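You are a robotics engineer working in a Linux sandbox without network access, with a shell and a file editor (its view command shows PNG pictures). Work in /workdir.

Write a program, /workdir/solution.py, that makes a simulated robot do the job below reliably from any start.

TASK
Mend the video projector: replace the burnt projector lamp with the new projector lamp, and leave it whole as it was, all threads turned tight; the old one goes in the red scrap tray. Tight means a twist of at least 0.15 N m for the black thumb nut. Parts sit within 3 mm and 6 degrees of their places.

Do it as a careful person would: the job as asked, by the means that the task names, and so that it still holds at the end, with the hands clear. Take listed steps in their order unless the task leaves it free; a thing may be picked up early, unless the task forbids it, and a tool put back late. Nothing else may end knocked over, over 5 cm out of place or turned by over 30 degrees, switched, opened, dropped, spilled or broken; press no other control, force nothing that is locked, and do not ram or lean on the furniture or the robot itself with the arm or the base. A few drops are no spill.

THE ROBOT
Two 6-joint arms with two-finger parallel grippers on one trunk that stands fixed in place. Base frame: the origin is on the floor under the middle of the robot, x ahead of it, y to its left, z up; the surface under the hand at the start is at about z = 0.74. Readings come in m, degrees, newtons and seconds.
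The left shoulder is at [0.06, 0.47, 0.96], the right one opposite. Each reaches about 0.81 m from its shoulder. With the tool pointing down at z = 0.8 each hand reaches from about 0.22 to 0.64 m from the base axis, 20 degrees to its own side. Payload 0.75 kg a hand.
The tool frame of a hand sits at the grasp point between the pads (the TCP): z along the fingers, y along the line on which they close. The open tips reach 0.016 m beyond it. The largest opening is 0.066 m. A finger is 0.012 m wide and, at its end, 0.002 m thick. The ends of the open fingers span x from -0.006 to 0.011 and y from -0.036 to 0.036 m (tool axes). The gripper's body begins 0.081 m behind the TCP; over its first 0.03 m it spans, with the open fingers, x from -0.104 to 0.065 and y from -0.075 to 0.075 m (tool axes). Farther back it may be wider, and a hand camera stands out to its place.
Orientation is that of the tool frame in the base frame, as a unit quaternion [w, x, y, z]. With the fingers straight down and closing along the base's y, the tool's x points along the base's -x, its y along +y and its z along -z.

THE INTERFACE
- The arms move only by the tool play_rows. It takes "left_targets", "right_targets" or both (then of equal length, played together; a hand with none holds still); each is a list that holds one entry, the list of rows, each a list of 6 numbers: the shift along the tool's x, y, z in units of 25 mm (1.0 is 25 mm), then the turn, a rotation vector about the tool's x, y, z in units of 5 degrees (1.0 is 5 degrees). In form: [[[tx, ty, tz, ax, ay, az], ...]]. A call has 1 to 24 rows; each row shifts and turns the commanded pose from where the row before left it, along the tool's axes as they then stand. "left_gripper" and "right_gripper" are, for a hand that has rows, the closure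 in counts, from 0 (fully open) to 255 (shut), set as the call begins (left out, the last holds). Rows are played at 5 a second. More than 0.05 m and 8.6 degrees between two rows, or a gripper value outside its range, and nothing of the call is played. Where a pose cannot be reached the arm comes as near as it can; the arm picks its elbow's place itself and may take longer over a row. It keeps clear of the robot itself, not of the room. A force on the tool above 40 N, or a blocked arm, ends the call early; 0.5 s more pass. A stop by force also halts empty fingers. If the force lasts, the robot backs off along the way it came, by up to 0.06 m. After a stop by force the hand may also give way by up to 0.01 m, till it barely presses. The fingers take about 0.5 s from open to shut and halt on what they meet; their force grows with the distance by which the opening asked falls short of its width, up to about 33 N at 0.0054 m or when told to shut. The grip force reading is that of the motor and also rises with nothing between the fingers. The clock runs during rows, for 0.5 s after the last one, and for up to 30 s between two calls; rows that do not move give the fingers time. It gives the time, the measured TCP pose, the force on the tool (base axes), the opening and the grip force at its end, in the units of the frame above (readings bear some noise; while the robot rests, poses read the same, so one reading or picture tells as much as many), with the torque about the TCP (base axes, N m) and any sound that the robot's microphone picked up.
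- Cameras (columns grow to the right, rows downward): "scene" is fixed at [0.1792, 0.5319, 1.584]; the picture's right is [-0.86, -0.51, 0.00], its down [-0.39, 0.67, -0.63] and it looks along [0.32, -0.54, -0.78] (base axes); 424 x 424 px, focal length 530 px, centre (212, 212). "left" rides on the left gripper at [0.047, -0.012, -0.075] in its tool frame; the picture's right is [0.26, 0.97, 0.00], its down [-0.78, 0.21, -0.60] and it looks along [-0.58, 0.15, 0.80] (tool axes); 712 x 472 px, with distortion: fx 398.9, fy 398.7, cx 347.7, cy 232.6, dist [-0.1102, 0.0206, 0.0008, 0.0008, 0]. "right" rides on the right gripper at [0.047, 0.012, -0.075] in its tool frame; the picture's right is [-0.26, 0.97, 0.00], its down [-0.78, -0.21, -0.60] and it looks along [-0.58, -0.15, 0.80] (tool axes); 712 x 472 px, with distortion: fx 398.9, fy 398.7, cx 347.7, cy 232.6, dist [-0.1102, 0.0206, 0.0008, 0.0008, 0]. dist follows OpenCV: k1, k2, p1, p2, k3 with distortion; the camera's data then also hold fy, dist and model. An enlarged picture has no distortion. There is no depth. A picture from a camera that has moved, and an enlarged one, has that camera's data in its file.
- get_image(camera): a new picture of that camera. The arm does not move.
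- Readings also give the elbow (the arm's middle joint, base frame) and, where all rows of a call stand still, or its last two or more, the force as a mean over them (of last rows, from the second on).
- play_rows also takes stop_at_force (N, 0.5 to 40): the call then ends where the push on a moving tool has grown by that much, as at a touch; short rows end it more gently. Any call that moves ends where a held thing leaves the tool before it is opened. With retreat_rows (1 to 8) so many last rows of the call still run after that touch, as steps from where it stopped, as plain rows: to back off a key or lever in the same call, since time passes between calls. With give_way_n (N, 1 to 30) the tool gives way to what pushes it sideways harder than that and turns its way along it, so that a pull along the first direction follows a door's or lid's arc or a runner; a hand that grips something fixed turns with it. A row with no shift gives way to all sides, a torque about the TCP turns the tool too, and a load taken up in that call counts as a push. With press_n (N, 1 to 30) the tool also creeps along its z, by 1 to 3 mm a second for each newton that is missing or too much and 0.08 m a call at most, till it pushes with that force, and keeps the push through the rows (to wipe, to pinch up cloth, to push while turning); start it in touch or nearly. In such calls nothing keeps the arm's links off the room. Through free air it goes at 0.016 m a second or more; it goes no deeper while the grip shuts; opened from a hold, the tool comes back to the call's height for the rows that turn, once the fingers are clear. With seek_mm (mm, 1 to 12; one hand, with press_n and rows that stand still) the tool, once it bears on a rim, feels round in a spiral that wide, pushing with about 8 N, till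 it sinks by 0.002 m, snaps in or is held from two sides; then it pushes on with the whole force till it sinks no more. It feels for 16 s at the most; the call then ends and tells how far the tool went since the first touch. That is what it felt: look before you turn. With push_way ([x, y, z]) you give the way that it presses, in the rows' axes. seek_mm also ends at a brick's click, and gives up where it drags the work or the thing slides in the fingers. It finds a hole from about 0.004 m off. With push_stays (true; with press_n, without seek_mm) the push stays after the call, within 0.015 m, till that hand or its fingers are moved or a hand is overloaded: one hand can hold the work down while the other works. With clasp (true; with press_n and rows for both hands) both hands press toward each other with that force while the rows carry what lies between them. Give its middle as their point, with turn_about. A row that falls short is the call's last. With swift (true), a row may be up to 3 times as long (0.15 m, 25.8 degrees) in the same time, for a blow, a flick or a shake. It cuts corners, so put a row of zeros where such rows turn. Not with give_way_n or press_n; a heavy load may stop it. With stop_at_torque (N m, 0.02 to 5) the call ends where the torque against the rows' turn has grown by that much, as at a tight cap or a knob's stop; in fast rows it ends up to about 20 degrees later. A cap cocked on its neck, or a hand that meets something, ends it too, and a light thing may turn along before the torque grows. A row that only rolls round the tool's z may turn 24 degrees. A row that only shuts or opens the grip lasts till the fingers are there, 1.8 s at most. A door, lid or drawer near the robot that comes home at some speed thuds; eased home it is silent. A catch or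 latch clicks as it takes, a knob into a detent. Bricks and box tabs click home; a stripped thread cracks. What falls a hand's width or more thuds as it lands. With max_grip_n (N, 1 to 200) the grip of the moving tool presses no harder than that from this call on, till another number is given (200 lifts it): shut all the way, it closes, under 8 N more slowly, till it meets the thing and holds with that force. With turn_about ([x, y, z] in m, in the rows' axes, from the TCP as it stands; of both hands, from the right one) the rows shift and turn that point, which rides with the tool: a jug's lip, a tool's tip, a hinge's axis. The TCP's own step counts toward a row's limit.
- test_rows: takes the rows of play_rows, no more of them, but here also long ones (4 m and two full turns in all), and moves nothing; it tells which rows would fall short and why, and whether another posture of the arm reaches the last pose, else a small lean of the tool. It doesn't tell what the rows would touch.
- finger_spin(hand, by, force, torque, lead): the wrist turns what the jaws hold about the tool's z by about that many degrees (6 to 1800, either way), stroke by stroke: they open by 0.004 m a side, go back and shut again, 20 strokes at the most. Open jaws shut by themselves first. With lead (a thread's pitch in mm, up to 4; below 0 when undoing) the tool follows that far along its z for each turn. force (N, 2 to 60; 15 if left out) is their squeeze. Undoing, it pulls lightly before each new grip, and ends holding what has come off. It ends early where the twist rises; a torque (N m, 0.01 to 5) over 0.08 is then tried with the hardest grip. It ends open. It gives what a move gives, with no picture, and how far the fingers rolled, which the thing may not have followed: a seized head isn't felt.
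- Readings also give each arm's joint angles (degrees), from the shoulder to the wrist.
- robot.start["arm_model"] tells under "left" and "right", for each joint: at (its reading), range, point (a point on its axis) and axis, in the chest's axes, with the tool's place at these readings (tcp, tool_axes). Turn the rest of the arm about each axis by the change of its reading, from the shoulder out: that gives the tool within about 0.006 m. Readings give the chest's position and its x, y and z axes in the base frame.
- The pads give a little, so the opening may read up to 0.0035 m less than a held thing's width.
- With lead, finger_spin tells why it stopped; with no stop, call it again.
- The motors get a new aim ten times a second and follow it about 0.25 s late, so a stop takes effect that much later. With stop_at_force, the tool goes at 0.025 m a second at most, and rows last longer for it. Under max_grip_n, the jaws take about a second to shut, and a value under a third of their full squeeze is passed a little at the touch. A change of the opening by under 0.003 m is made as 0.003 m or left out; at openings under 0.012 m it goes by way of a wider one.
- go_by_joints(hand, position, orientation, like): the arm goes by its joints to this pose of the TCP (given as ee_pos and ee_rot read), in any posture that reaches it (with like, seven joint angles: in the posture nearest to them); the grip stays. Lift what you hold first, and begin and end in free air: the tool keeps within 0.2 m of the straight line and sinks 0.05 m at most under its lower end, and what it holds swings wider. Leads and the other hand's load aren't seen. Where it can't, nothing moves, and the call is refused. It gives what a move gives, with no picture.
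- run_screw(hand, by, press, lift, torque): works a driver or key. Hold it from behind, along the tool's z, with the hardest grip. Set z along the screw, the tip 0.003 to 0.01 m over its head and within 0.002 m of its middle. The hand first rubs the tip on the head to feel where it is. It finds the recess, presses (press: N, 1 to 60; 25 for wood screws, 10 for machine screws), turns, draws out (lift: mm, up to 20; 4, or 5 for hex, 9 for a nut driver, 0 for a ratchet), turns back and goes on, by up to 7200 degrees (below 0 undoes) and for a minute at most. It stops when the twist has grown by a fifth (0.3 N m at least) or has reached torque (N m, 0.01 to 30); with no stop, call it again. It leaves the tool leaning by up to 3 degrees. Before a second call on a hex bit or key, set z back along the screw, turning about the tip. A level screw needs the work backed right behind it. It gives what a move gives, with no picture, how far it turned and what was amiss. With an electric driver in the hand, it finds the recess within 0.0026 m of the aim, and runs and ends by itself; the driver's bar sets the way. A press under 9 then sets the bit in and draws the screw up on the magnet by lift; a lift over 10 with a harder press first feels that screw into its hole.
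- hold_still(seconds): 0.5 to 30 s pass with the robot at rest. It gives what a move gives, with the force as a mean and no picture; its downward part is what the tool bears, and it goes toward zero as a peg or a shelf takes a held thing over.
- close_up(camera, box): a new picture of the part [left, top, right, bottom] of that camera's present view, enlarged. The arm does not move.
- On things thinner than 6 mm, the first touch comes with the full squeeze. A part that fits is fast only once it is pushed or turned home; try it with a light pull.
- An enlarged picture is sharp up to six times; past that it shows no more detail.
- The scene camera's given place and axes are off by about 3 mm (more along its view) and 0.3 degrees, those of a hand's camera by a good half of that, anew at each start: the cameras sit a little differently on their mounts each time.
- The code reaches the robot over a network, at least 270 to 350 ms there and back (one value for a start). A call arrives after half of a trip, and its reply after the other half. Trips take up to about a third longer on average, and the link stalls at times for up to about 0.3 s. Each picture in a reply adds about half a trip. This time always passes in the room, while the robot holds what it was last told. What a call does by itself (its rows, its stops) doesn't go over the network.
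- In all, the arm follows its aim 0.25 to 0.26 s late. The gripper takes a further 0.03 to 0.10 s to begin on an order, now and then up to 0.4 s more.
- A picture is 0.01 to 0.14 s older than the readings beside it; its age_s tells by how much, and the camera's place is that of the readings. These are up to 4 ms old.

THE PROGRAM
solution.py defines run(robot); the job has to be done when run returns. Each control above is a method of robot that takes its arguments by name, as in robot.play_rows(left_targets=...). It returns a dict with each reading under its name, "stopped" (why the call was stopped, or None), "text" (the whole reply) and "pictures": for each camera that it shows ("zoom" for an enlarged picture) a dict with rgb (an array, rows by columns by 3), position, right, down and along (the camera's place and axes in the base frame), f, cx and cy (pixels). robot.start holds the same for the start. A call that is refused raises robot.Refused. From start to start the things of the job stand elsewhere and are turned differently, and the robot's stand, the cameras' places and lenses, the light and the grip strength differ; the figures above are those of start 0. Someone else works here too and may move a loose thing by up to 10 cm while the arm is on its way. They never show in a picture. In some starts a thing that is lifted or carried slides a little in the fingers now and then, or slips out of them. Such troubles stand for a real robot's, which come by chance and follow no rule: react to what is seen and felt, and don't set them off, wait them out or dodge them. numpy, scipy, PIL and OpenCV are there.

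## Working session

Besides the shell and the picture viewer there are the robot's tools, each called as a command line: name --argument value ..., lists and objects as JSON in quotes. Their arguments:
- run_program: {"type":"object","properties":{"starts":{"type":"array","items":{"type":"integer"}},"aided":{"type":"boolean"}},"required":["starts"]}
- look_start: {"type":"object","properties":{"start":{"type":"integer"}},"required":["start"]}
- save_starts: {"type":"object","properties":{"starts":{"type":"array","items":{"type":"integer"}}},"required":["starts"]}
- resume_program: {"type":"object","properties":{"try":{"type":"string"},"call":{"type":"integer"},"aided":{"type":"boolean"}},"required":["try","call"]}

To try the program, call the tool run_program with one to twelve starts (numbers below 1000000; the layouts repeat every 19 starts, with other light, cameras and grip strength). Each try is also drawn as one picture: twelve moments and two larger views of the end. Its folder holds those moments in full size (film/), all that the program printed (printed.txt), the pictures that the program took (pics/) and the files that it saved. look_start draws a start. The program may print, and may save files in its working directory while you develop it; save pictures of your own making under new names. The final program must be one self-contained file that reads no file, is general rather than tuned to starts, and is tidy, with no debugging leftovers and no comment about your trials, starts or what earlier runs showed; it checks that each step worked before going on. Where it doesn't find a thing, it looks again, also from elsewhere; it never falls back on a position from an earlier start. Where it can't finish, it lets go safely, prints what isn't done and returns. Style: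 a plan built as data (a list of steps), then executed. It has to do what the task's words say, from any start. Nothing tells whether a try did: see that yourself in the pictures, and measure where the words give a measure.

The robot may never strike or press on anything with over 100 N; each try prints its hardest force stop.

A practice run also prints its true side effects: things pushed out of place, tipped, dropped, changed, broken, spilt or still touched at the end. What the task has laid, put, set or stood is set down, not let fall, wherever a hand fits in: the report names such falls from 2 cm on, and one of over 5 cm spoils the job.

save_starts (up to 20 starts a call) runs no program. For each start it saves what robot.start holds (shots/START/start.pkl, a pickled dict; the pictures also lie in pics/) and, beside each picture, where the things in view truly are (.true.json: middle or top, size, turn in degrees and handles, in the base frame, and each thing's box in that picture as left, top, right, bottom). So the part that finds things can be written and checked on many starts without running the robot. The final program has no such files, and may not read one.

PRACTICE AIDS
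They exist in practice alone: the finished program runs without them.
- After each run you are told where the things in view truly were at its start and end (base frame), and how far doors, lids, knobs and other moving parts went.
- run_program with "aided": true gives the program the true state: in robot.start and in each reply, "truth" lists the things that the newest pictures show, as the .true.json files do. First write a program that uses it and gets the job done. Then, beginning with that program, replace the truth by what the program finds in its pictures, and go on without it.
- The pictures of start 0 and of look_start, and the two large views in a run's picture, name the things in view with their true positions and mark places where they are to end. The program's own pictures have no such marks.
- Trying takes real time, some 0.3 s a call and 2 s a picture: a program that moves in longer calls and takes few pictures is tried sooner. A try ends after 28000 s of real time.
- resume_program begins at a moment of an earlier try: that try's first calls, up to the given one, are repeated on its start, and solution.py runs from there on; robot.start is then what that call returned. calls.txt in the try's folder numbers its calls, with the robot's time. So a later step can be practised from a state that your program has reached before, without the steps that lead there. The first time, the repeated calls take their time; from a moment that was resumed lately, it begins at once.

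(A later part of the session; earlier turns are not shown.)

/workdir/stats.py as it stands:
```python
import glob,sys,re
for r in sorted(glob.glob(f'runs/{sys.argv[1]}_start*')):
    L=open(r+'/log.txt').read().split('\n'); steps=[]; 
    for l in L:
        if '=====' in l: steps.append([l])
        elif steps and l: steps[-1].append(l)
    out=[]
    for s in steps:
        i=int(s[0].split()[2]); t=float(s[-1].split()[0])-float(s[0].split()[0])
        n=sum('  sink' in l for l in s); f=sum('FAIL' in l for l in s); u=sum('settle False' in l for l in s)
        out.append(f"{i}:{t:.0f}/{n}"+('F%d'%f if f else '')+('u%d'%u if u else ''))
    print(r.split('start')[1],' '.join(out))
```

run_program --starts '[300,301,302,303,304,305,306,307,308,309,310,311]'

```text
start 300: the program ran to its end; ended at 1385 s after 802 calls; force stops 0; side effects: none; picture: runs/025_start300/film.png
truly, at the start (base frame, m): new projector lamp middle [0.526, 0.234, 0.786], turned 4.0 degrees; grey lamp cover middle [0.447, -0.035, 0.848], turned -90.0 degrees; black thumb nut middle [0.447, 0.021, 0.858], turned -90.0 degrees; black thumb nut middle [0.447, -0.091, 0.858], turned -90.0 degrees; red scrap tray top [0.497, -0.225, 0.756], turned 90.0 degrees; blue screen spray middle [0.272, -0.34, 0.795], turned -90.0 degrees; red scrap tray middle [0.497, -0.225, 0.766], turned -90.0 degrees; yellow swab tube middle [0.268, -0.398, 0.78], turned -90.0 degrees; video projector middle [0.439, 0.02, 0.807], turned -90.0 degrees; purple screen cloth middle [0.413, -0.4, 0.759], its own corners [[0.345, -0.31, 0.759], [0.418, -0.392, 0.741], [0.466, -0.446, 0.741], [0.441, -0.297, 0.74]], 24% lying open; orange dust blower middle [0.582, -0.355, 0.792], turned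 -90.0 degrees; blue job board middle [0.507, 0.01, 0.746], turned -90.0 degrees; green polish jar middle [0.272, 0.362, 0.769], turned -90.0 degrees; projector leaflet middle [0.682, 0.01, 0.885], turned -90.0 degrees; red screen brush middle [0.268, 0.422, 0.785], turned -90.0 degrees
truly, at the end (base frame, m): grey lamp cover middle [0.442, -0.035, 0.848], turned -92.0 degrees; black thumb nut middle [0.444, 0.02, 0.858], turned -105.0 degrees; black thumb nut middle [0.441, -0.092, 0.858], turned -54.0 degrees; burnt projector lamp middle [0.498, -0.227, 0.79], turned -91.0 degrees; red scrap tray top [0.497, -0.225, 0.756], turned 90.0 degrees; yellow swab tube middle [0.268, -0.398, 0.78], turned -90.0 degrees; red screen brush middle [0.268, 0.422, 0.785], turned -90.0 degrees; blue screen spray middle [0.272, -0.34, 0.795], turned -90.0 degrees; green polish jar middle [0.272, 0.362, 0.769], turned -90.0 degrees; purple screen cloth middle [0.413, -0.4, 0.759], its own corners [[0.345, -0.31, 0.759], [0.418, -0.392, 0.741], [0.466, -0.446, 0.741], [0.441, -0.297, 0.74]], 24% lying open; screen care caddy middle [0.452, 0.435, 0.755], turned -90.0 degrees; orange dust blower middle [0.582, -0.355, 0.792], turned -90.0 degrees; red scrap tray middle [0.497, -0.225, 0.766], turned -90.0 degrees; caddy leaflet middle [0.697, 0.54, 0.873], turned -90.0 degrees
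Trouble: the right arm was stopped in row 5 (right hand): the held thing left the tool; the commanded pose is now the measured one.
The right nut is tight, with a twist of 0.32 N m.
The left nut is tight, with a twist of 0.27 N m.

start 301: the program ran to its end; ended at 1249 s after 706 calls; force stops 0; side effects: none; picture: runs/025_start301/film.png
truly, at the start (base frame, m): new projector lamp middle [0.402, 0.135, 0.786], turned -75.0 degrees; grey lamp cover middle [0.447, -0.135, 0.848], turned -90.0 degrees; black thumb nut middle [0.447, -0.079, 0.858], turned -90.0 degrees; black thumb nut middle [0.447, -0.191, 0.858], turned -90.0 degrees; red scrap tray top [0.497, -0.325, 0.756], turned 90.0 degrees; red scrap tray middle [0.497, -0.325, 0.766], turned -90.0 degrees; blue screen spray middle [0.272, -0.44, 0.795], turned -90.0 degrees; purple screen cloth middle [0.413, -0.5, 0.759], its own corners [[0.345, -0.41, 0.759], [0.418, -0.492, 0.741], [0.466, -0.546, 0.741], [0.441, -0.397, 0.74]], 24% lying open; orange dust blower middle [0.582, -0.455, 0.792], turned -90.0 degrees; video projector middle [0.439, -0.08, 0.807], turned -90.0 degrees; green polish jar middle [0.272, 0.262, 0.769], turned -90.0 degrees; red screen brush middle [0.268, 0.322, 0.785], turned -90.0 degrees; blue job board middle [0.507, -0.09, 0.746], turned -90.0 degrees; projector leaflet middle [0.682, -0.09, 0.885], turned -90.0 degrees
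truly, at the end (base frame, m): new projector lamp middle [0.446, -0.135, 0.812], turned -91.0 degrees; orange retaining bar middle [0.446, -0.136, 0.839], turned -91.0 degrees; grey lamp cover middle [0.447, -0.136, 0.848], turned -90.0 degrees; black thumb nut middle [0.446, -0.079, 0.858], turned -53.0 degrees; black thumb nut middle [0.446, -0.191, 0.858], turned -37.0 degrees; burnt projector lamp middle [0.497, -0.325, 0.79], turned -91.0 degrees; blue screen spray middle [0.272, -0.44, 0.795], turned -90.0 degrees; yellow swab tube middle [0.268, -0.498, 0.78], turned -90.0 degrees; purple screen cloth middle [0.413, -0.5, 0.759], its own corners [[0.345, -0.41, 0.759], [0.418, -0.492, 0.741], [0.466, -0.546, 0.741], [0.441, -0.397, 0.74]], 24% lying open; screen care caddy middle [0.452, 0.335, 0.755], turned -90.0 degrees; red scrap tray middle [0.497, -0.325, 0.766], turned -90.0 degrees; orange dust blower middle [0.582, -0.455, 0.792], turned -90.0 degrees; caddy leaflet middle [0.697, 0.44, 0.873], turned -90.0 degrees; video projector middle [0.438, -0.08, 0.807], turned -90.0 degrees
The right nut is tight, with a twist of 0.31 N m.
The left nut is tight, with a twist of 0.29 N m.

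start 302: the program ran to its end; ended at 1333 s after 755 calls; force stops 0; side effects: none; picture: runs/025_start302/film.png
truly, at the start (base frame, m): new projector lamp middle [0.451, 0.246, 0.786], turned -41.0 degrees; grey lamp cover middle [0.447, -0.035, 0.848], turned -90.0 degrees; black thumb nut middle [0.447, 0.021, 0.858], turned -90.0 degrees; black thumb nut middle [0.447, -0.091, 0.858], turned -90.0 degrees; red scrap tray top [0.497, -0.225, 0.756], turned 90.0 degrees; video projector middle [0.439, 0.02, 0.807], turned -90.0 degrees; green polish jar middle [0.272, 0.362, 0.769], turned -90.0 degrees; red screen brush middle [0.268, 0.422, 0.785], turned -90.0 degrees; blue job board middle [0.507, 0.01, 0.746], turned -90.0 degrees; blue screen spray middle [0.272, -0.34, 0.795], turned -90.0 degrees; screen care caddy middle [0.452, 0.435, 0.755], turned -90.0 degrees; yellow swab tube middle [0.268, -0.398, 0.78], turned -90.0 degrees; projector leaflet middle [0.682, 0.01, 0.885], turned -90.0 degrees; red scrap tray middle [0.497, -0.225, 0.766], turned -90.0 degrees
truly, at the end (base frame, m): grey lamp cover middle [0.445, -0.035, 0.848], turned -91.0 degrees; black thumb nut middle [0.445, 0.022, 0.858], turned 166.0 degrees; black thumb nut middle [0.444, -0.09, 0.858], turned -52.0 degrees; burnt projector lamp middle [0.498, -0.225, 0.79], turned -91.0 degrees; red screen brush middle [0.268, 0.422, 0.785], turned -90.0 degrees; green polish jar middle [0.272, 0.362, 0.769], turned -90.0 degrees; purple screen cloth middle [0.413, -0.4, 0.759], its own corners [[0.345, -0.31, 0.759], [0.418, -0.392, 0.741], [0.466, -0.446, 0.741], [0.441, -0.297, 0.74]], 24% lying open; screen care caddy middle [0.452, 0.435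, 0.755], turned -90.0 degrees; grey replacement remote middle [0.337, 0.655, 0.749], turned 2.0 degrees; orange dust blower middle [0.582, -0.355, 0.792], turned -90.0 degrees; red scrap tray middle [0.497, -0.225, 0.766], turned -90.0 degrees; caddy leaflet middle [0.697, 0.54, 0.873], turned -90.0 degrees; red tape gun middle [0.411, 0.76, 0.769], turned 0.0 degrees
The right nut is tight, with a twist of 0.35 N m.
The left nut is tight, with a twist of 0.31 N m.

start 303: the program ran to its end; ended at 1290 s after 732 calls; force stops 0; side effects: none; picture: runs/025_start303/film.png
truly, at the start (base frame, m): new projector lamp middle [0.508, 0.206, 0.786], turned 22.0 degrees; grey lamp cover middle [0.497, -0.085, 0.848], turned -90.0 degrees; black thumb nut middle [0.497, -0.029, 0.858], turned -90.0 degrees; black thumb nut middle [0.497, -0.141, 0.858], turned -90.0 degrees; red scrap tray top [0.547, -0.275, 0.756], turned 90.0 degrees; video projector middle [0.489, -0.03, 0.807], turned -90.0 degrees; green polish jar middle [0.322, 0.312, 0.769], turned -90.0 degrees; blue job board middle [0.557, -0.04, 0.746], turned -90.0 degrees; blue screen spray middle [0.322, -0.39, 0.795], turned -90.0 degrees; red screen brush middle [0.318, 0.372, 0.785], turned -90.0 degrees; yellow swab tube middle [0.318, -0.448, 0.78], turned -90.0 degrees; red scrap tray middle [0.547, -0.275, 0.766], turned -90.0 degrees; projector leaflet middle [0.732, -0.04, 0.885], turned -90.0 degrees; screen care caddy middle [0.502, 0.385, 0.755], turned -90.0 degrees
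truly, at the end (base frame, m): new projector lamp middle [0.495, -0.086, 0.812], turned -90.0 degrees; orange retaining bar middle [0.495, -0.087, 0.839], turned -91.0 degrees; grey lamp cover middle [0.496, -0.087, 0.848], turned -91.0 degrees; black thumb nut middle [0.496, -0.03, 0.858], turned -120.0 degrees; black thumb nut middle [0.494, -0.142, 0.858], turned -42.0 degrees; burnt projector lamp middle [0.547, -0.277, 0.79], turned -90.0 degrees; blue screen spray middle [0.322, -0.39, 0.795], turned -90.0 degrees; yellow swab tube middle [0.318, -0.448, 0.78], turned -90.0 degrees; red screen brush middle [0.318, 0.372, 0.785], turned -90.0 degrees; green polish jar middle [0.322, 0.312, 0.769], turned -90.0 degrees; purple screen cloth middle [0.463, -0.45, 0.759], its own corners [[0.395, -0.36, 0.759], [0.468, -0.442, 0.741], [0.516, -0.496, 0.741], [0.491, -0.347, 0.74]], 24% lying open; screen care caddy middle [0.502, 0.385, 0.755], turned -90.0 degrees; grey replacement remote middle [0.387, 0.605, 0.749], turned 2.0 degrees; red scrap tray middle [0.547, -0.275, 0.766], turned -90.0 degrees; orange dust blower middle [0.632, -0.405, 0.792], turned -90.0 degrees; red tape gun middle [0.461, 0.71, 0.769], turned 0.0 degrees
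The right nut is tight, with a twist of 0.40 N m.
The left nut is tight, with a twist of 0.37 N m.

start 304: the program ran to its end; ended at 1388 s after 782 calls; force stops 0; side effects: none; picture: runs/025_start304/film.png
truly, at the start (base frame, m): new projector lamp middle [0.446, 0.273, 0.786], turned 65.0 degrees; grey lamp cover middle [0.447, -0.035, 0.848], turned -90.0 degrees; black thumb nut middle [0.447, 0.021, 0.858], turned -90.0 degrees; black thumb nut middle [0.447, -0.091, 0.858], turned -90.0 degrees; red scrap tray top [0.497, -0.225, 0.756], turned 90.0 degrees; video projector middle [0.439, 0.02, 0.807], turned -90.0 degrees; green polish jar middle [0.272, 0.362, 0.769], turned -90.0 degrees; blue screen spray middle [0.272, -0.34, 0.795], turned -90.0 degrees; blue job board middle [0.507, 0.01, 0.746], turned -90.0 degrees; red screen brush middle [0.268, 0.422, 0.785], turned -90.0 degrees; red scrap tray middle [0.497, -0.225, 0.766], turned -90.0 degrees; yellow swab tube middle [0.268, -0.398, 0.78], turned -90.0 degrees; projector leaflet middle [0.682, 0.01, 0.885], turned -90.0 degrees; purple screen cloth middle [0.413, -0.4, 0.759], its own corners [[0.345, -0.31, 0.759], [0.418, -0.392, 0.741], [0.466, -0.446, 0.741], [0.441, -0.297, 0.74]], 24% lying open; screen care caddy middle [0.452, 0.435, 0.755], turned -90.0 degrees
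truly, at the end (base frame, m): grey lamp cover middle [0.445, -0.037, 0.848], turned -91.0 degrees; black thumb nut middle [0.446, 0.02, 0.858], turned -112.0 degrees; black thumb nut middle [0.445, -0.092, 0.858], turned -61.0 degrees; burnt projector lamp middle [0.497, -0.227, 0.79], turned -90.0 degrees; yellow swab tube middle [0.268, -0.398, 0.78], turned -90.0 degrees; red screen brush middle [0.268, 0.422, 0.785], turned -90.0 degrees; blue screen spray middle [0.272, -0.34, 0.795], turned -90.0 degrees; green polish jar middle [0.272, 0.362, 0.769], turned -90.0 degrees; purple screen cloth middle [0.413, -0.4, 0.759], its own corners [[0.345, -0.31, 0.759], [0.418, -0.392, 0.741], [0.466, -0.446, 0.741], [0.441, -0.297, 0.74]], 24% lying open; screen care caddy middle [0.452, 0.435, 0.755], turned -90.0 degrees; orange dust blower middle [0.582, -0.355, 0.792], turned -90.0 degrees; red scrap tray middle [0.497, -0.225, 0.766], turned -90.0 degrees; caddy leaflet middle [0.697, 0.54, 0.873], turned -90.0 degrees
The right nut is tight, with a twist of 0.37 N m.
The left nut is tight, with a twist of 0.40 N m.

start 305: the program ran to its end; ended at 1299 s after 733 calls; force stops 0; side effects: none; picture: runs/025_start305/film.png
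truly, at the start (base frame, m): new projector lamp middle [0.466, 0.241, 0.786], turned -51.0 degrees; grey lamp cover middle [0.447, -0.035, 0.848], turned -90.0 degrees; black thumb nut middle [0.447, 0.021, 0.858], turned -90.0 degrees; black thumb nut middle [0.447, -0.091, 0.858], turned -90.0 degrees; red scrap tray top [0.497, -0.225, 0.756], turned 90.0 degrees; video projector middle [0.439, 0.02, 0.807], turned -90.0 degrees; blue screen spray middle [0.272, -0.34, 0.795], turned -90.0 degrees; red scrap tray middle [0.497, -0.225, 0.766], turned -90.0 degrees; yellow swab tube middle [0.268, -0.398, 0.78], turned -90.0 degrees; green polish jar middle [0.272, 0.362, 0.769], turned -90.0 degrees; blue job board middle [0.507, 0.01, 0.746], turned -90.0 degrees; purple screen cloth middle [0.413, -0.4, 0.759], its own corners [[0.345, -0.31, 0.759], [0.418, -0.392, 0.741], [0.466, -0.446, 0.741], [0.441, -0.297, 0.74]], 24% lying open; red screen brush middle [0.268, 0.422, 0.785], turned -90.0 degrees
truly, at the end (base frame, m): grey lamp cover middle [0.444, -0.037, 0.848], turned -91.0 degrees; black thumb nut middle [0.445, 0.02, 0.858], turned -111.0 degrees; black thumb nut middle [0.444, -0.092, 0.858], turned -51.0 degrees; burnt projector lamp middle [0.496, -0.228, 0.79], turned -90.0 degrees; yellow swab tube middle [0.268, -0.398, 0.78], turned -90.0 degrees; blue screen spray middle [0.272, -0.34, 0.795], turned -90.0 degrees; green polish jar middle [0.272, 0.362, 0.769], turned -90.0 degrees; purple screen cloth middle [0.413, -0.4, 0.759], its own corners [[0.345, -0.31, 0.759], [0.418, -0.392, 0.741], [0.466, -0.446, 0.741], [0.441, -0.297, 0.74]], 24% lying open; screen care caddy middle [0.452, 0.435, 0.755], turned -90.0 degrees;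 orange dust blower middle [0.582, -0.355, 0.792], turned -90.0 degrees; red scrap tray middle [0.497, -0.225, 0.766], turned -90.0 degrees; caddy leaflet middle [0.697, 0.54, 0.873], turned -90.0 degrees
The right nut is tight, with a twist of 0.28 N m.
The left nut is tight, with a twist of 0.34 N m.

start 306: the program ran to its end; ended at 1308 s after 741 calls; force stops 0; side effects: none; picture: runs/025_start306/film.png
truly, at the start (base frame, m): new projector lamp middle [0.438, 0.222, 0.786], turned 111.0 degrees; grey lamp cover middle [0.447, -0.035, 0.848], turned -90.0 degrees; black thumb nut middle [0.447, 0.021, 0.858], turned -90.0 degrees; black thumb nut middle [0.447, -0.091, 0.858], turned -90.0 degrees; red scrap tray top [0.497, -0.225, 0.756], turned 90.0 degrees; video projector middle [0.439, 0.02, 0.807], turned -90.0 degrees; blue job board middle [0.507, 0.01, 0.746], turned -90.0 degrees; green polish jar middle [0.272, 0.362, 0.769], turned -90.0 degrees; blue screen spray middle [0.272, -0.34, 0.795], turned -90.0 degrees; projector leaflet middle [0.682, 0.01, 0.885], turned -90.0 degrees; red screen brush middle [0.268, 0.422, 0.785], turned -90.0 degrees; yellow swab tube middle [0.268, -0.398, 0.78], turned -90.0 degrees; red scrap tray middle [0.497, -0.225, 0.766], turned -90.0 degrees; screen care caddy middle [0.452, 0.435, 0.755], turned -90.0 degrees; purple screen cloth middle [0.413, -0.4, 0.759], its own corners [[0.345, -0.31, 0.759], [0.418, -0.392, 0.741], [0.466, -0.446, 0.741], [0.441, -0.297, 0.74]], 24% lying open
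truly, at the end (base frame, m): grey lamp cover middle [0.446, -0.033, 0.848], turned -90.0 degrees; black thumb nut middle [0.446, 0.022, 0.858], turned -110.0 degrees; black thumb nut middle [0.446, -0.09, 0.858], turned -52.0 degrees; red screen brush middle [0.268, 0.422, 0.785], turned -90.0 degrees; green polish jar middle [0.272, 0.362, 0.769], turned -90.0 degrees; purple screen cloth middle [0.413, -0.4, 0.759], its own corners [[0.345, -0.31, 0.759], [0.418, -0.392, 0.741], [0.466, -0.446, 0.741], [0.441, -0.297, 0.74]], 24% lying open; screen care caddy middle [0.452, 0.435, 0.755], turned -90.0 degrees; orange dust blower middle [0.582, -0.355, 0.792], turned -90.0 degrees; grey replacement remote middle [0.337, 0.655, 0.749], turned 2.0 degrees; red scrap tray middle [0.497, -0.225, 0.766], turned -90.0 degrees; caddy leaflet middle [0.697, 0.54, 0.873], turned -90.0 degrees; red tape gun middle [0.411, 0.76, 0.769], turned 0.0 degrees
The right nut is tight, with a twist of 0.25 N m.
The left nut is tight, with a twist of 0.32 N m.

start 307: the program ran to its end; ended at 1287 s after 737 calls; force stops 0; side effects: none; picture: runs/025_start307/film.png
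truly, at the start (base frame, m): new projector lamp middle [0.457, 0.156, 0.786], turned -14.0 degrees; grey lamp cover middle [0.447, -0.135, 0.848], turned -90.0 degrees; black thumb nut middle [0.447, -0.079, 0.858], turned -90.0 degrees; black thumb nut middle [0.447, -0.191, 0.858], turned -90.0 degrees; red scrap tray top [0.497, -0.325, 0.756], turned 90.0 degrees; red scrap tray middle [0.497, -0.325, 0.766], turned -90.0 degrees; video projector middle [0.439, -0.08, 0.807], turned -90.0 degrees; blue screen spray middle [0.272, -0.44, 0.795], turned -90.0 degrees; orange dust blower middle [0.582, -0.455, 0.792], turned -90.0 degrees; purple screen cloth middle [0.413, -0.5, 0.759], its own corners [[0.345, -0.41, 0.759], [0.418, -0.492, 0.741], [0.466, -0.546, 0.741], [0.441, -0.397, 0.74]], 24% lying open; blue job board middle [0.507, -0.09, 0.746], turned -90.0 degrees; yellow swab tube middle [0.268, -0.498, 0.78], turned -90.0 degrees; projector leaflet middle [0.682, -0.09, 0.885], turned -90.0 degrees; green polish jar middle [0.272, 0.262, 0.769], turned -90.0 degrees; red screen brush middle [0.268, 0.322, 0.785], turned -90.0 degrees
truly, at the end (base frame, m): new projector lamp middle [0.448, -0.135, 0.812], turned -90.0 degrees; orange retaining bar middle [0.446, -0.135, 0.839], turned -90.0 degrees; grey lamp cover middle [0.447, -0.134, 0.848], turned -90.0 degrees; black thumb nut middle [0.447, -0.079, 0.858], turned -54.0 degrees; black thumb nut middle [0.447, -0.191, 0.858], turned -55.0 degrees; burnt projector lamp middle [0.496, -0.326, 0.79], turned -90.0 degrees; blue screen spray middle [0.272, -0.44, 0.795], turned -90.0 degrees; yellow swab tube middle [0.268, -0.498, 0.78], turned -90.0 degrees; red screen brush middle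 [0.268, 0.322, 0.785], turned -90.0 degrees; purple screen cloth middle [0.413, -0.5, 0.759], its own corners [[0.345, -0.41, 0.759], [0.418, -0.492, 0.741], [0.466, -0.546, 0.741], [0.441, -0.397, 0.74]], 24% lying open; green polish jar middle [0.272, 0.262, 0.769], turned -90.0 degrees; screen care caddy middle [0.452, 0.335, 0.755], turned -90.0 degrees; red scrap tray middle [0.497, -0.325, 0.766], turned -90.0 degrees; orange dust blower middle [0.582, -0.455, 0.792], turned -90.0 degrees; caddy leaflet middle [0.697, 0.44, 0.873], turned -90.0 degrees; video projector middle [0.439, -0.08, 0.807], turned -90.0 degrees
The right nut is tight, with a twist of 0.19 N m.
The left nut is tight, with a twist of 0.24 N m.

start 308: the program ran to its end; ended at 1320 s after 771 calls; force stops 0; side effects: none; picture: runs/025_start308/film.png
truly, at the start (base frame, m): new projector lamp middle [0.475, 0.26, 0.786], turned 168.0 degrees; grey lamp cover middle [0.447, -0.035, 0.848], turned -90.0 degrees; black thumb nut middle [0.447, 0.021, 0.858], turned -90.0 degrees; black thumb nut middle [0.447, -0.091, 0.858], turned -90.0 degrees; red scrap tray top [0.497, -0.225, 0.756], turned 90.0 degrees; blue screen spray middle [0.272, -0.34, 0.795], turned -90.0 degrees; video projector middle [0.439, 0.02, 0.807], turned -90.0 degrees; red scrap tray middle [0.497, -0.225, 0.766], turned -90.0 degrees; yellow swab tube middle [0.268, -0.398, 0.78], turned -90.0 degrees; purple screen cloth middle [0.413, -0.4, 0.759], its own corners [[0.345, -0.31, 0.759], [0.418, -0.392, 0.741], [0.466, -0.446, 0.741], [0.441, -0.297, 0.74]], 24% lying open; blue job board middle [0.507, 0.01, 0.746], turned -90.0 degrees; green polish jar middle [0.272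, 0.362, 0.769], turned -90.0 degrees; orange dust blower middle [0.582, -0.355, 0.792], turned -90.0 degrees; red screen brush middle [0.268, 0.422, 0.785], turned -90.0 degrees; projector leaflet middle [0.682, 0.01, 0.885], turned -90.0 degrees
truly, at the end (base frame, m): grey lamp cover middle [0.447, -0.035, 0.848], turned -89.0 degrees; black thumb nut middle [0.447, 0.021, 0.858], turned -151.0 degrees; black thumb nut middle [0.447, -0.091, 0.858], turned -56.0 degrees; burnt projector lamp middle [0.496, -0.223, 0.79], turned -89.0 degrees; red scrap tray top [0.497, -0.225, 0.756], turned 90.0 degrees; red screen brush middle [0.268, 0.422, 0.785], turned -90.0 degrees; yellow swab tube middle [0.268, -0.398, 0.78], turned -90.0 degrees; blue screen spray middle [0.272, -0.34, 0.795], turned -90.0 degrees; green polish jar middle [0.272, 0.362, 0.769], turned -90.0 degrees; purple screen cloth middle [0.413, -0.4, 0.759], its own corners [[0.345, -0.31, 0.759], [0.418, -0.392, 0.741], [0.466, -0.446, 0.741], [0.441, -0.297, 0.74]], 24% lying open; screen care caddy middle [0.452, 0.435, 0.755], turned -90.0 degrees; orange dust blower middle [0.582, -0.355, 0.792], turned -90.0 degrees; red scrap tray middle [0.497, -0.225, 0.766], turned -90.0 degrees
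Trouble: the left arm was stopped in row 7 (left hand): the held thing left the tool; the commanded pose is now the measured one.
Trouble: the left arm was stopped in row 6 (left hand): the held thing left the tool; the commanded pose is now the measured one.
Trouble: the bar isn't where it was.
The right nut is tight, with a twist of 0.35 N m.
The left nut is tight, with a twist of 0.39 N m.

start 309: the program ran to its end; ended at 1477 s after 883 calls; force stops 0; side effects: none; picture: runs/025_start309/film.png
truly, at the start (base frame, m): new projector lamp middle [0.438, 0.373, 0.786], turned -9.0 degrees; grey lamp cover middle [0.447, 0.065, 0.848], turned -90.0 degrees; black thumb nut middle [0.447, 0.121, 0.858], turned -90.0 degrees; black thumb nut middle [0.447, 0.009, 0.858], turned -90.0 degrees; red scrap tray top [0.497, -0.125, 0.756], turned 90.0 degrees; video projector middle [0.439, 0.12, 0.807], turned -90.0 degrees; blue screen spray middle [0.272, -0.24, 0.795], turned -90.0 degrees; red scrap tray middle [0.497, -0.125, 0.766], turned -90.0 degrees; yellow swab tube middle [0.268, -0.298, 0.78], turned -90.0 degrees; blue job board middle [0.507, 0.11, 0.746], turned -90.0 degrees; purple screen cloth middle [0.413, -0.3, 0.759], its own corners [[0.345, -0.21, 0.759], [0.418, -0.292, 0.741], [0.466, -0.346, 0.741], [0.441, -0.197, 0.74]], 24% lying open; green polish jar middle [0.272, 0.462, 0.769], turned -90.0 degrees; orange dust blower middle [0.582, -0.255, 0.792], turned -90.0 degrees; projector leaflet middle [0.682, 0.11, 0.885], turned -90.0 degrees; red screen brush middle [0.268, 0.522, 0.785], turned -90.0 degrees; screen care caddy middle [0.452, 0.535, 0.755], turned -90.0 degrees
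truly, at the end (base frame, m): grey lamp cover middle [0.443, 0.067, 0.848], turned -92.0 degrees; black thumb nut middle [0.443, 0.122, 0.858], turned -56.0 degrees; black thumb nut middle [0.44, 0.01, 0.858], turned -108.0 degrees; burnt projector lamp middle [0.499, -0.126, 0.79], turned -89.0 degrees; green polish jar middle [0.272, 0.462, 0.769], turned -90.0 degrees; red screen brush middle [0.268, 0.522, 0.785], turned -90.0 degrees; yellow swab tube middle [0.268, -0.298, 0.78], turned -90.0 degrees; blue screen spray middle [0.272, -0.24, 0.795], turned -90.0 degrees; purple screen cloth middle [0.413, -0.3, 0.759], its own corners [[0.345, -0.21, 0.759], [0.418, -0.292, 0.741], [0.466, -0.346, 0.741], [0.441, -0.197, 0.74]], 24% lying open; screen care caddy middle [0.452, 0.535, 0.755], turned -90.0 degrees; video projector middle [0.435, 0.121, 0.807], turned -92.0 degrees; orange dust blower middle [0.582, -0.255, 0.792], turned -90.0 degrees; red scrap tray middle [0.497, -0.125, 0.766], turned -90.0 degrees; blue job board middle [0.507, 0.11, 0.746], turned -90.0 degrees
Trouble: the right nut doesn't go into its place.
The right nut is tight, with a twist of 0.33 N m.
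The left nut is tight, with a twist of 0.30 N m.

start 310: the program ran to its end; ended at 1278 s after 757 calls; force stops 0; side effects: none; picture: runs/025_start310/film.png
truly, at the start (base frame, m): new projector lamp middle [0.593, 0.176, 0.786], turned -108.0 degrees; grey lamp cover middle [0.497, -0.135, 0.848], turned -90.0 degrees; black thumb nut middle [0.497, -0.079, 0.858], turned -90.0 degrees; black thumb nut middle [0.497, -0.191, 0.858], turned -90.0 degrees; red scrap tray top [0.547, -0.325, 0.756], turned 90.0 degrees; video projector middle [0.489, -0.08, 0.807], turned -90.0 degrees; green polish jar middle [0.322, 0.262, 0.769], turned -90.0 degrees; blue job board middle [0.557, -0.09, 0.746], turned -90.0 degrees; red screen brush middle [0.318, 0.322, 0.785], turned -90.0 degrees; blue screen spray middle [0.322, -0.44, 0.795], turned -90.0 degrees; projector leaflet middle [0.732, -0.09, 0.885], turned -90.0 degrees; screen care caddy middle [0.502, 0.335, 0.755], turned -90.0 degrees
truly, at the end (base frame, m): new projector lamp middle [0.493, -0.138, 0.812], turned -91.0 degrees; orange retaining bar middle [0.494, -0.137, 0.839], turned -91.0 degrees; grey lamp cover middle [0.493, -0.138, 0.848], turned -90.0 degrees; black thumb nut middle [0.494, -0.081, 0.858], turned -128.0 degrees; black thumb nut middle [0.493, -0.193, 0.858], turned -39.0 degrees; burnt projector lamp middle [0.547, -0.325, 0.79], turned -89.0 degrees; blue screen spray middle [0.322, -0.44, 0.795], turned -90.0 degrees; yellow swab tube middle [0.318, -0.498, 0.78], turned -90.0 degrees; red screen brush middle [0.318, 0.322, 0.785], turned -90.0 degrees; purple screen cloth middle [0.463, -0.5, 0.759], its own corners [[0.395, -0.409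, 0.759], [0.468, -0.491, 0.741], [0.516, -0.545, 0.741], [0.492, -0.397, 0.74]], 24% lying open; grey replacement remote middle [0.387, 0.555, 0.749], turned 2.0 degrees; green polish jar middle [0.322, 0.262, 0.769], turned -90.0 degrees; screen care caddy middle [0.502, 0.335, 0.755], turned -90.0 degrees; red scrap tray middle [0.547, -0.325, 0.766], turned -90.0 degrees; red tape gun middle [0.46, 0.661, 0.769], turned 0.0 degrees; orange dust blower middle [0.632, -0.455, 0.792], turned -90.0 degrees
The right nut is tight, with a twist of 0.31 N m.
The left nut is tight, with a twist of 0.35 N m.

start 311: the program ran to its end; ended at 1269 s after 732 calls; force stops 0; side effects: none; picture: runs/025_start311/film.png
truly, at the start (base frame, m): new projector lamp middle [0.439, 0.115, 0.786], turned -14.0 degrees; grey lamp cover middle [0.447, -0.135, 0.848], turned -90.0 degrees; black thumb nut middle [0.447, -0.079, 0.858], turned -90.0 degrees; black thumb nut middle [0.447, -0.191, 0.858], turned -90.0 degrees; red scrap tray top [0.497, -0.325, 0.756], turned 90.0 degrees; video projector middle [0.439, -0.08, 0.807], turned -90.0 degrees; red scrap tray middle [0.497, -0.325, 0.766], turned -90.0 degrees; blue screen spray middle [0.272, -0.44, 0.795], turned -90.0 degrees; blue job board middle [0.507, -0.09, 0.746], turned -90.0 degrees; green polish jar middle [0.272, 0.262, 0.769], turned -90.0 degrees; purple screen cloth middle [0.413, -0.5, 0.759], its own corners [[0.345, -0.41, 0.759], [0.418, -0.492, 0.741], [0.466, -0.546, 0.741], [0.441, -0.397, 0.74]], 24% lying open; orange dust blower middle [0.582, -0.455, 0.792], turned -90.0 degrees; red screen brush middle [0.268, 0.322, 0.785], turned -90.0 degrees; projector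 leaflet middle [0.682, -0.09, 0.885], turned -90.0 degrees; screen care caddy middle [0.452, 0.335, 0.755], turned -90.0 degrees
truly, at the end (base frame, m): new projector lamp middle [0.446, -0.135, 0.812], turned -90.0 degrees; orange retaining bar middle [0.447, -0.136, 0.839], turned -90.0 degrees; grey lamp cover middle [0.447, -0.135, 0.848], turned -90.0 degrees; black thumb nut middle [0.447, -0.079, 0.858], turned -50.0 degrees; black thumb nut middle [0.447, -0.191, 0.858], turned -67.0 degrees; burnt projector lamp middle [0.502, -0.328, 0.79], turned -90.0 degrees; blue screen spray middle [0.272, -0.44, 0.795], turned -90.0 degrees; yellow swab tube middle [0.268, -0.498, 0.78], turned -90.0 degrees; red screen brush middle [0.268, 0.322, 0.785], turned -90.0 degrees; purple screen cloth middle [0.413, -0.5, 0.759], its own corners [[0.345, -0.41, 0.759], [0.418, -0.492, 0.741], [0.466, -0.546, 0.741], [0.441, -0.397, 0.74]], 24% lying open; grey replacement remote middle [0.337, 0.555, 0.749], turned 2.0 degrees; green polish jar middle [0.272, 0.262, 0.769], turned -90.0 degrees; red scrap tray middle [0.497, -0.325, 0.766], turned -90.0 degrees; screen care caddy middle [0.452, 0.335, 0.755], turned -90.0 degrees; orange dust blower middle [0.582, -0.455, 0.792], turned -90.0 degrees; red tape gun middle [0.411, 0.66, 0.769], turned 0.0 degrees
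Trouble: the right arm was stopped in row 4 (right hand): the held thing left the tool; the commanded pose is now the measured one.
The right nut is tight, with a twist of 0.25 N m.
The left nut is tight, with a twist of 0.32 N m.
```

View /workdir/runs/025_start306/film.png

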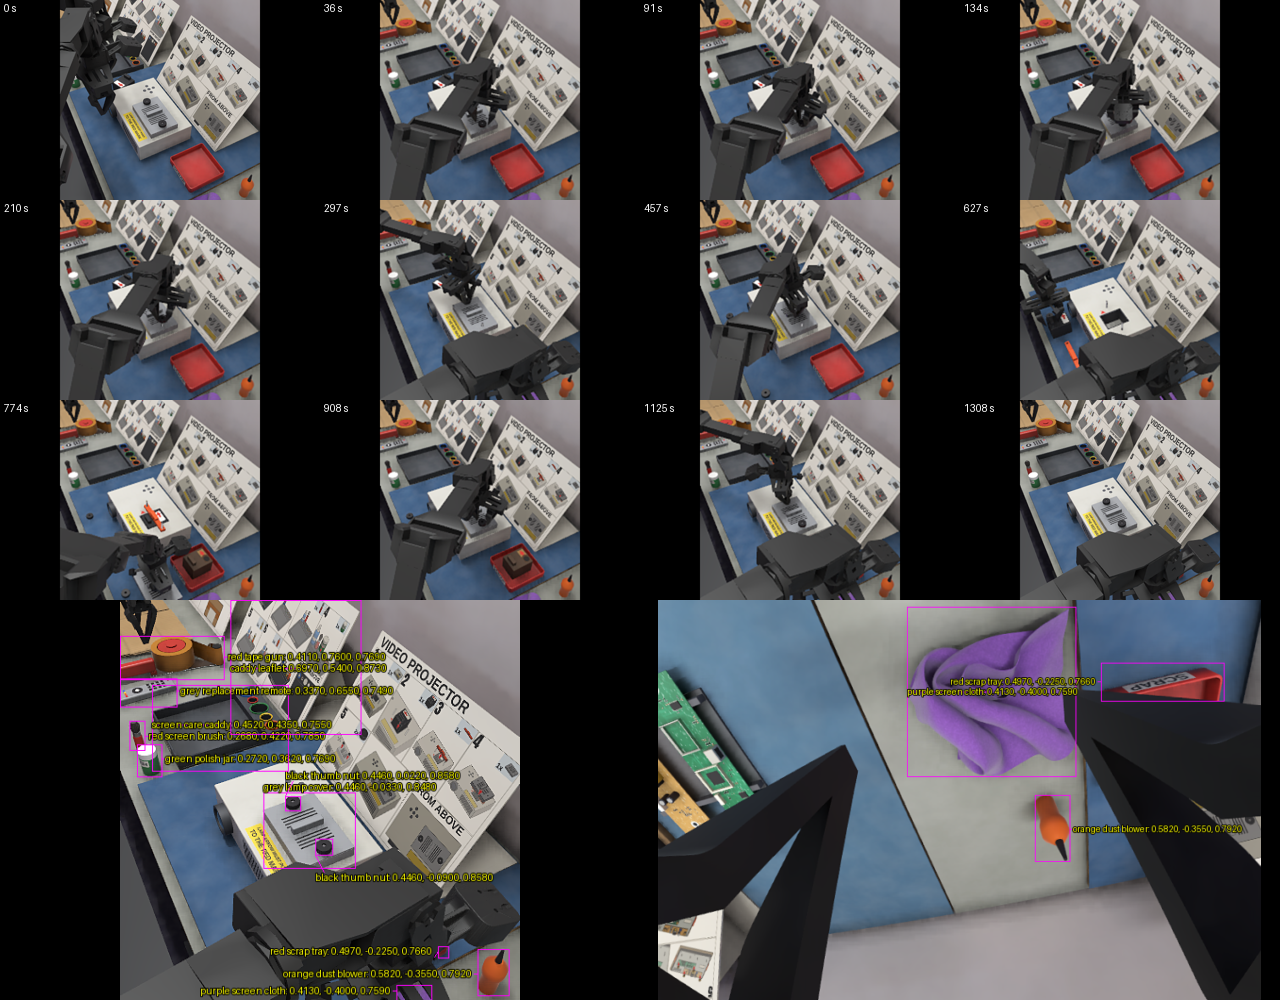

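```bash
cd /workdir && python3 stats.py 025; ls runs/025_start306 | grep -v '^v[0-9]' | head -40; awk '/===== 11/,/===== 12/' runs/025_start309/log.txt | cut -c1-190 | head -90
```

```text
300 0:29/0 1:160/8 2:40/2 3:165/8 4:40/2 5:53/2 6:41/2 7:53/2 8:161/5u1 9:68/2u1 10:53/2 11:52/2 12:171/7 13:64/2F1 14:212/8 15:6/0
301 0:28/0 1:148/8 2:40/2 3:156/8 4:44/2 5:42/2 6:40/2 7:54/2 8:113/4 9:53/2 10:54/2 11:48/2 12:168/7 13:69/3u1 14:169/7 15:5/0
302 0:28/0 1:157/8 2:40/2 3:192/10 4:41/2 5:52/2 6:49/2 7:52/2 8:117/4 9:56/2 10:62/2u1 11:66/3 12:168/7 13:52/2 14:173/7 15:8/0
303 0:29/0 1:158/8 2:43/2 3:159/8 4:43/2 5:47/2 6:43/2 7:54/2 8:124/4 9:60/2 10:54/2 11:46/2 12:181/7 13:60/2u1 14:167/7 15:6/0
304 0:29/0 1:161/8 2:42/2 3:200/10 4:42/2 5:48/2 6:46/2 7:56/2 8:130/4 9:67/2u1 10:56/2 11:51/2 12:196/7 13:52/2 14:188/8 15:6/0
305 0:38/0 1:152/8 2:42/2 3:164/8 4:42/2 5:49/2 6:40/2 7:52/2 8:115/4 9:62/2 10:56/2 11:54/2 12:176/7 13:56/2 14:174/7 15:9/0
306 0:30/0 1:157/8 2:40/2 3:160/8 4:42/2 5:46/2 6:40/2 7:53/2 8:117/4 9:65/2F1 10:53/2 11:45/2 12:173/7 13:50/2 14:211/8 15:6/0
307 0:28/0 1:152/8 2:38/2 3:163/8 4:39/2 5:43/2 6:42/2 7:56/2 8:120/4 9:65/2u1 10:65/3 11:51/2 12:170/7 13:64/3 14:168/7 15:6/0
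308 0:29/0 1:146/8 2:41/2 3:177/9 4:39/2 5:47/2 6:40/2 7:46/2 8:169/6 9:81/2F2 10:54/2 11:47/2 12:140/7 13:53/2 14:185/7 15:8/0
309 0:27/0 1:165/8 2:44/2 3:154/8 4:38/2 5:39/2 6:42/2 7:108/4 8:66/2 9:60/2 10:52/2 11:276/16u2 12:171/7 13:45/2 14:166/7 15:6/0
310 0:28/0 1:145/8 2:41/2 3:153/8 4:43/2 5:45/2 6:45/2 7:49/2 8:115/4 9:50/2 10:75/3 11:49/2 12:172/7 13:46/2 14:197/7 15:6/0
311 0:27/0 1:151/8 2:64/3 3:156/8 4:40/2 5:40/2 6:38/2 7:50/2 8:131/4u1 9:55/2 10:48/2 11:47/2 12:166/7 13:45/2 14:184/8 15:9/0
calls.txt
ck0.pkl
ck1.pkl
ck10.pkl
ck11.pkl
ck12.pkl
ck13.pkl
ck14.pkl
ck15.pkl
ck2.pkl
ck3.pkl
ck4.pkl
ck5.pkl
ck6.pkl
ck7.pkl
ck8.pkl
ck9.pkl
ck99.pkl
film
film.png
log.txt
pics
printed.txt
solution.py
trace.pkl
trace.txt
 806.0 ===== 11 fit ['right nut']
 806.0   grip right nut ('left', 12, 0)
 806.0   grip right nut ('left', 12, 0)
 812.2 v073 sight l right nut 0.99/77 0.97/76 OK err [4.5 1.9 0.7][-5.3 -1.8  3.3] moved [-1.0 -1.6] 0.1
 814.7 v074 sight l right nut 1.00/78 1.00/78 OK err [4.5 1.9 0.7][-5.3 -1.8  3.3] moved [-1.1 -0.2] 0.0
 818.3   settle True 2 [-2.1  0.0  1.3][-0.4 -0.2 -0.5]
 823.2   sink 3 [-0.5  0.4  0.3][-0.6 -0.4 -0.1] F [0.6, -1.1, 2.3]
 826.9 v075 load right nut 1.00/43 change [ 0.4 -0.2  0.4][ 0.1 -0.0 -0.0]
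 835.4 v076 sight l cover 0.93/145 0.94/146 OK err [3.5 3.9 2.6][-5.6 -1.4  3.3] moved [0.0 0.0] 0.0
 835.4 v076 load right nut 0.84/36 change [0.0 0.0 0.0][0.0 0.0 0.0]
 841.1   settle True 3 [-0.9  0.3 -0.4][ 0.6  0.2 -0.1]
 841.1 v077 load right nut 0.98/42 change [0.0 0.0 0.0][0.0 0.0 0.0]
 841.1 v077 sight l cover 0.98/165 0.98/165 OK err [3.1 3.9 2.5][-5.7 -1.5  3.5] moved [0.0 0.0] -0.0
 847.3   settle True 4 [ 0.1 -0.1 -2.4][ 0.2 -0.4  0.0]
 856.1   sink 6 [ 0.2 -0.1  5.2][ 0.1 -0.6  0.4] F [-3.3, 3.7, 6.7]
 858.8 v078 load right nut 0.79/34 change [ 0.5 -0.0 -2.7][-0.0 -0.0  0.0]
 858.8 v078 sight l cover 0.96/154 0.96/154 OK err [3.2 3.8 2.3][-5.7 -1.6  3.4] moved [0.0 0.0] -0.0
 862.2   settle True 2 [-0.6 -0.3  2.3][ 0.1 -0.7  0.2]
 871.2   sink 6 [-0.4 -0.1  3.1][-0.0 -1.2  0.2] F [1.7, -3.3, 9.5]
 878.4   settle True 3 [1.6 0.5 2.0][-0.6  0.0  0.3]
 878.4 v079 load right nut 0.72/28 change [ 0.3 -0.1 -1.8][-0.1 -0.0  0.0]
 878.4 v079 sight l cover 0.96/150 0.97/151 OK err [3.0 3.9 2.6][-5.8 -1.5  3.5] moved [0.0 0.0] -0.0
 883.2   settle True 3 [ 0.3 -0.4 -1.5][-1.0  0.5 -0.1]
 889.1   sink 4 [ 0.4 -0.6  8.4][-1.4  0.4 -0.1] F [1.4, -1.7, 9.2]
 890.4 v080 load right nut 0.55/22 change [0.0 0.0 0.0][0.0 0.0 0.0]
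 890.4 v080 sight l cover 0.98/151 0.97/150 OK err [3.4 4.3 2.9][-5.7 -1.6  3.5] moved [0.0 0.0] -0.0
 895.0   settle True 3 [ 0.3 -0.5  1.7][-0.8  0.6  0.1]
 902.4   sink 5 [-1.2  0.1  5.0][-0.7  0.6  0.1] F [-2.2, 0.4, 12.1]
 905.2 v081 load right nut 0.62/25 change [0.0 0.0 0.0][0.0 0.0 0.0]
 905.2 v081 sight l cover 0.99/156 0.99/156 OK err [3.1 4.2 2.9][-5.8 -1.6  3.5] moved [0.0 0.0] -0.0
 908.9   settle True 2 [-0.3 -0.2  0.9][-1.2  0.6 -0.0]
 916.1   sink 5 [1.1 0.4 7.4][-1.6  0.5  0.1] F [0.9, -0.3, 12.8]
 919.8   settle True 1 [-1.5 -1.7  2.8][-0.2  0.0 -0.2]
 919.8 v082 load right nut 0.64/25 change [0.0 0.0 0.0][0.0 0.0 0.0]
 919.8 v082 sight l cover 0.96/150 0.96/150 OK err [3.0 3.9 2.7][-5.8 -1.6  3.4] moved [0.0 0.0] -0.0
 929.6   settle True 7 [ 0.2 -0.5 -3.3][ 0.2 -0.8  0.0]
 933.9   sink 3 [ 0.9 -1.5  9.1][-0.2 -1.2  0.0] F [3.4, -5.8, 7.7]
 938.1   settle True 2 [-1.0  0.3 -0.4][ 0.5 -0.3  0.0]
 938.1 v083 load right nut 0.56/22 change [0.0 0.0 0.0][0.0 0.0 0.0]
 938.1 v083 sight l cover 0.99/157 0.99/158 OK err [2.8 4.2 2.4][-5.7 -1.6  3.5] moved [0.0 0.0] 0.0
 940.1   settle True 1 [-0.5 -0.5  1.8][ 0.5 -0.3  0.1]
 947.5   sink 5 [-0.4 -0.8  6.2][ 0.4 -0.8 -0.1] F [0.7, -2.9, 11.2]
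 949.0 v084 load right nut 0.64/25 change [ 1.6  0.1 -4.5][-0.0 -0.0  0.0]
 949.0 v084 sight l cover 0.97/153 0.97/154 OK err [2.5 4.2 2.5][-5.7 -1.6  3.5] moved [0.0 0.0] -0.0
 954.2   settle True 3 [ 0.5  0.4 -0.2][-0.5  0.3 -0.0]
 964.3   sink 7 [ 1.2 -1.5  7.6][-2.0  0.1  0.0] F [15.4, -17.8, 9.7]
 973.9   settle True 4 [-1.2 -0.1 -1.8][-0.3  0.6 -0.1]
 973.9 v085 load right nut 0.54/22 change [0.0 0.0 0.0][0.0 0.0 0.0]
 973.9 v085 sight l cover 0.93/124 0.93/124 OK err [7.7 8.1 2.9][-5.6 -1.7  5.2] moved [0.0 0.0] 0.0
 978.6   settle True 3 [-0.2  0.1  0.5][ 0.4 -0.1  0.0]
 984.5   sink 4 [ 1.0 -2.2 13.0][-0.4 -1.1  0.2] F [4.5, -5.7, 11.4]
 986.9   settle True 2 [ 1.8 -0.9 -1.9][-0.3 -0.8 -0.3]
 986.9 v086 load right nut 0.50/24 change [0.0 0.0 0.0][0.0 0.0 0.0]
 986.9 v086 sight l cover 0.96/133 0.98/136 OK err [7.4 7.8 2.6][-5.7 -1.7  5.3] moved [0.0 0.0] -0.0
 998.5   settle False 8 [-0.5  0.4 -0.4][0.2 0.5 0.3]
 999.9   sink 1 [-0.1  0.6 12.4][ 0.2  0.4 -0.5] F [1.1, 0.9, 12.2]
 999.9 v087 load right nut 0.57/26 change [0.0 0.0 0.0][0.0 0.0 0.0]
 999.9 v087 sight l cover 0.97/149 0.97/149 OK err [7.6 8.1 2.8][-5.6 -1.7  5.4] moved [0.0 0.0] -0.0
1006.4   settle True 4 [ 0.5 -0.2 -0.1][ 0.1 -0.0  0.3]
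1012.1   sink 4 [ 0.6 -1.7  8.2][-0.7 -0.4  0.1] F [9.3, -9.9, 11.1]
1017.2   settle True 2 [-1.5  1.9 -2.3][0.7 0.7 0.2]
1017.2 v088 load right nut 0.57/25 change [0.0 0.0 0.0][0.0 0.0 0.0]
1017.2 v088 sight l cover 0.99/153 0.99/154 OK err [7.8 7.6 2.6][-5.7 -1.7  5.5] moved [-0.0  0.0] -0.0
1026.7   settle True 7 [0.3 0.2 1.9][ 2.0 -2.0 -0.1]
1033.3   sink 4 [ 2.7 -1.8 13.4][ 0.5 -2.1  0.5] F [6.7, -9.1, 13.5]
1033.3 PRINT Trouble: the right nut doesn't go into its place.
1033.3   grip right nut ('left', 12, 0)
1034.6 v089 sight l cover 0.98/170 0.99/172 OK err [7.5 7.4 2.3][-5.7 -1.7  5.2] moved [0.0 0.0] -0.0
1034.6 v089 load right nut 0.62/24 change [-1.4 -0.2  3.9][-0.2  0.0 -0.1]
1040.0   settle True 3 [-0.8  0.9 -2.8][0.7 0.3 0.1]
1040.0 v090 load right nut 0.64/25 change [-0.7 -0.0  1.9][ 0.0  0.0 -0.0]
1040.0 v090 sight l cover 0.98/156 0.98/156 OK err [7.9 8.0 2.6][-5.7 -1.7  5.4] moved [0.0 0.0] -0.0
1043.7   sink 2 [ 0.3 -0.3  6.6][ 0.6  0.4 -0.1] F [2.0, -4.0, 8.7]
1046.3 v091 load right nut 0.63/24 change [0.0 0.0 0.0][0.0 0.0 0.0]
1046.3 v091 sight l cover 0.98/160 0.99/161 OK err [7.7 7.8 2.5][-5.6 -1.6  5.3] moved [0.0 0.0] 0.0
1057.3   settle False 8 [-1.3  0.8 -1.6][ 0.4  0.3 -0.0]
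1064.5   sink 5 [-1.6  0.5  3.4][0.1 0.2 0.1] F [1.7, -1.1, 7.0]
1066.0 v092 load right nut 0.90/36 change [-1.1  0.3  5.4][0.1 0.0 0.0]
1066.0 v092 sight l cover 0.97/159 0.97/159 OK err [7.5 7.8 2.7][-5.7 -1.6  5.4] moved [0.0 0.0] -0.0
1076.9   sink 7 [-0.1 -0.2 -1.3][-0.1  0.4  0.2] F [2.5, -1.6, 10.9]
1082.0 v093 sight l cover 0.92/130 0.92/131 OK err [7.8 7.3 2.9][-5.8 -1.7  4.7] moved [0.0 0.0] 0.0
1082.0 v093 stands right nut 0.83/65 [-0.4  0.7 -1.8][-0.0 -0.0 -0.0]
1082.0 ===== 12 tighten ['right nut']
```

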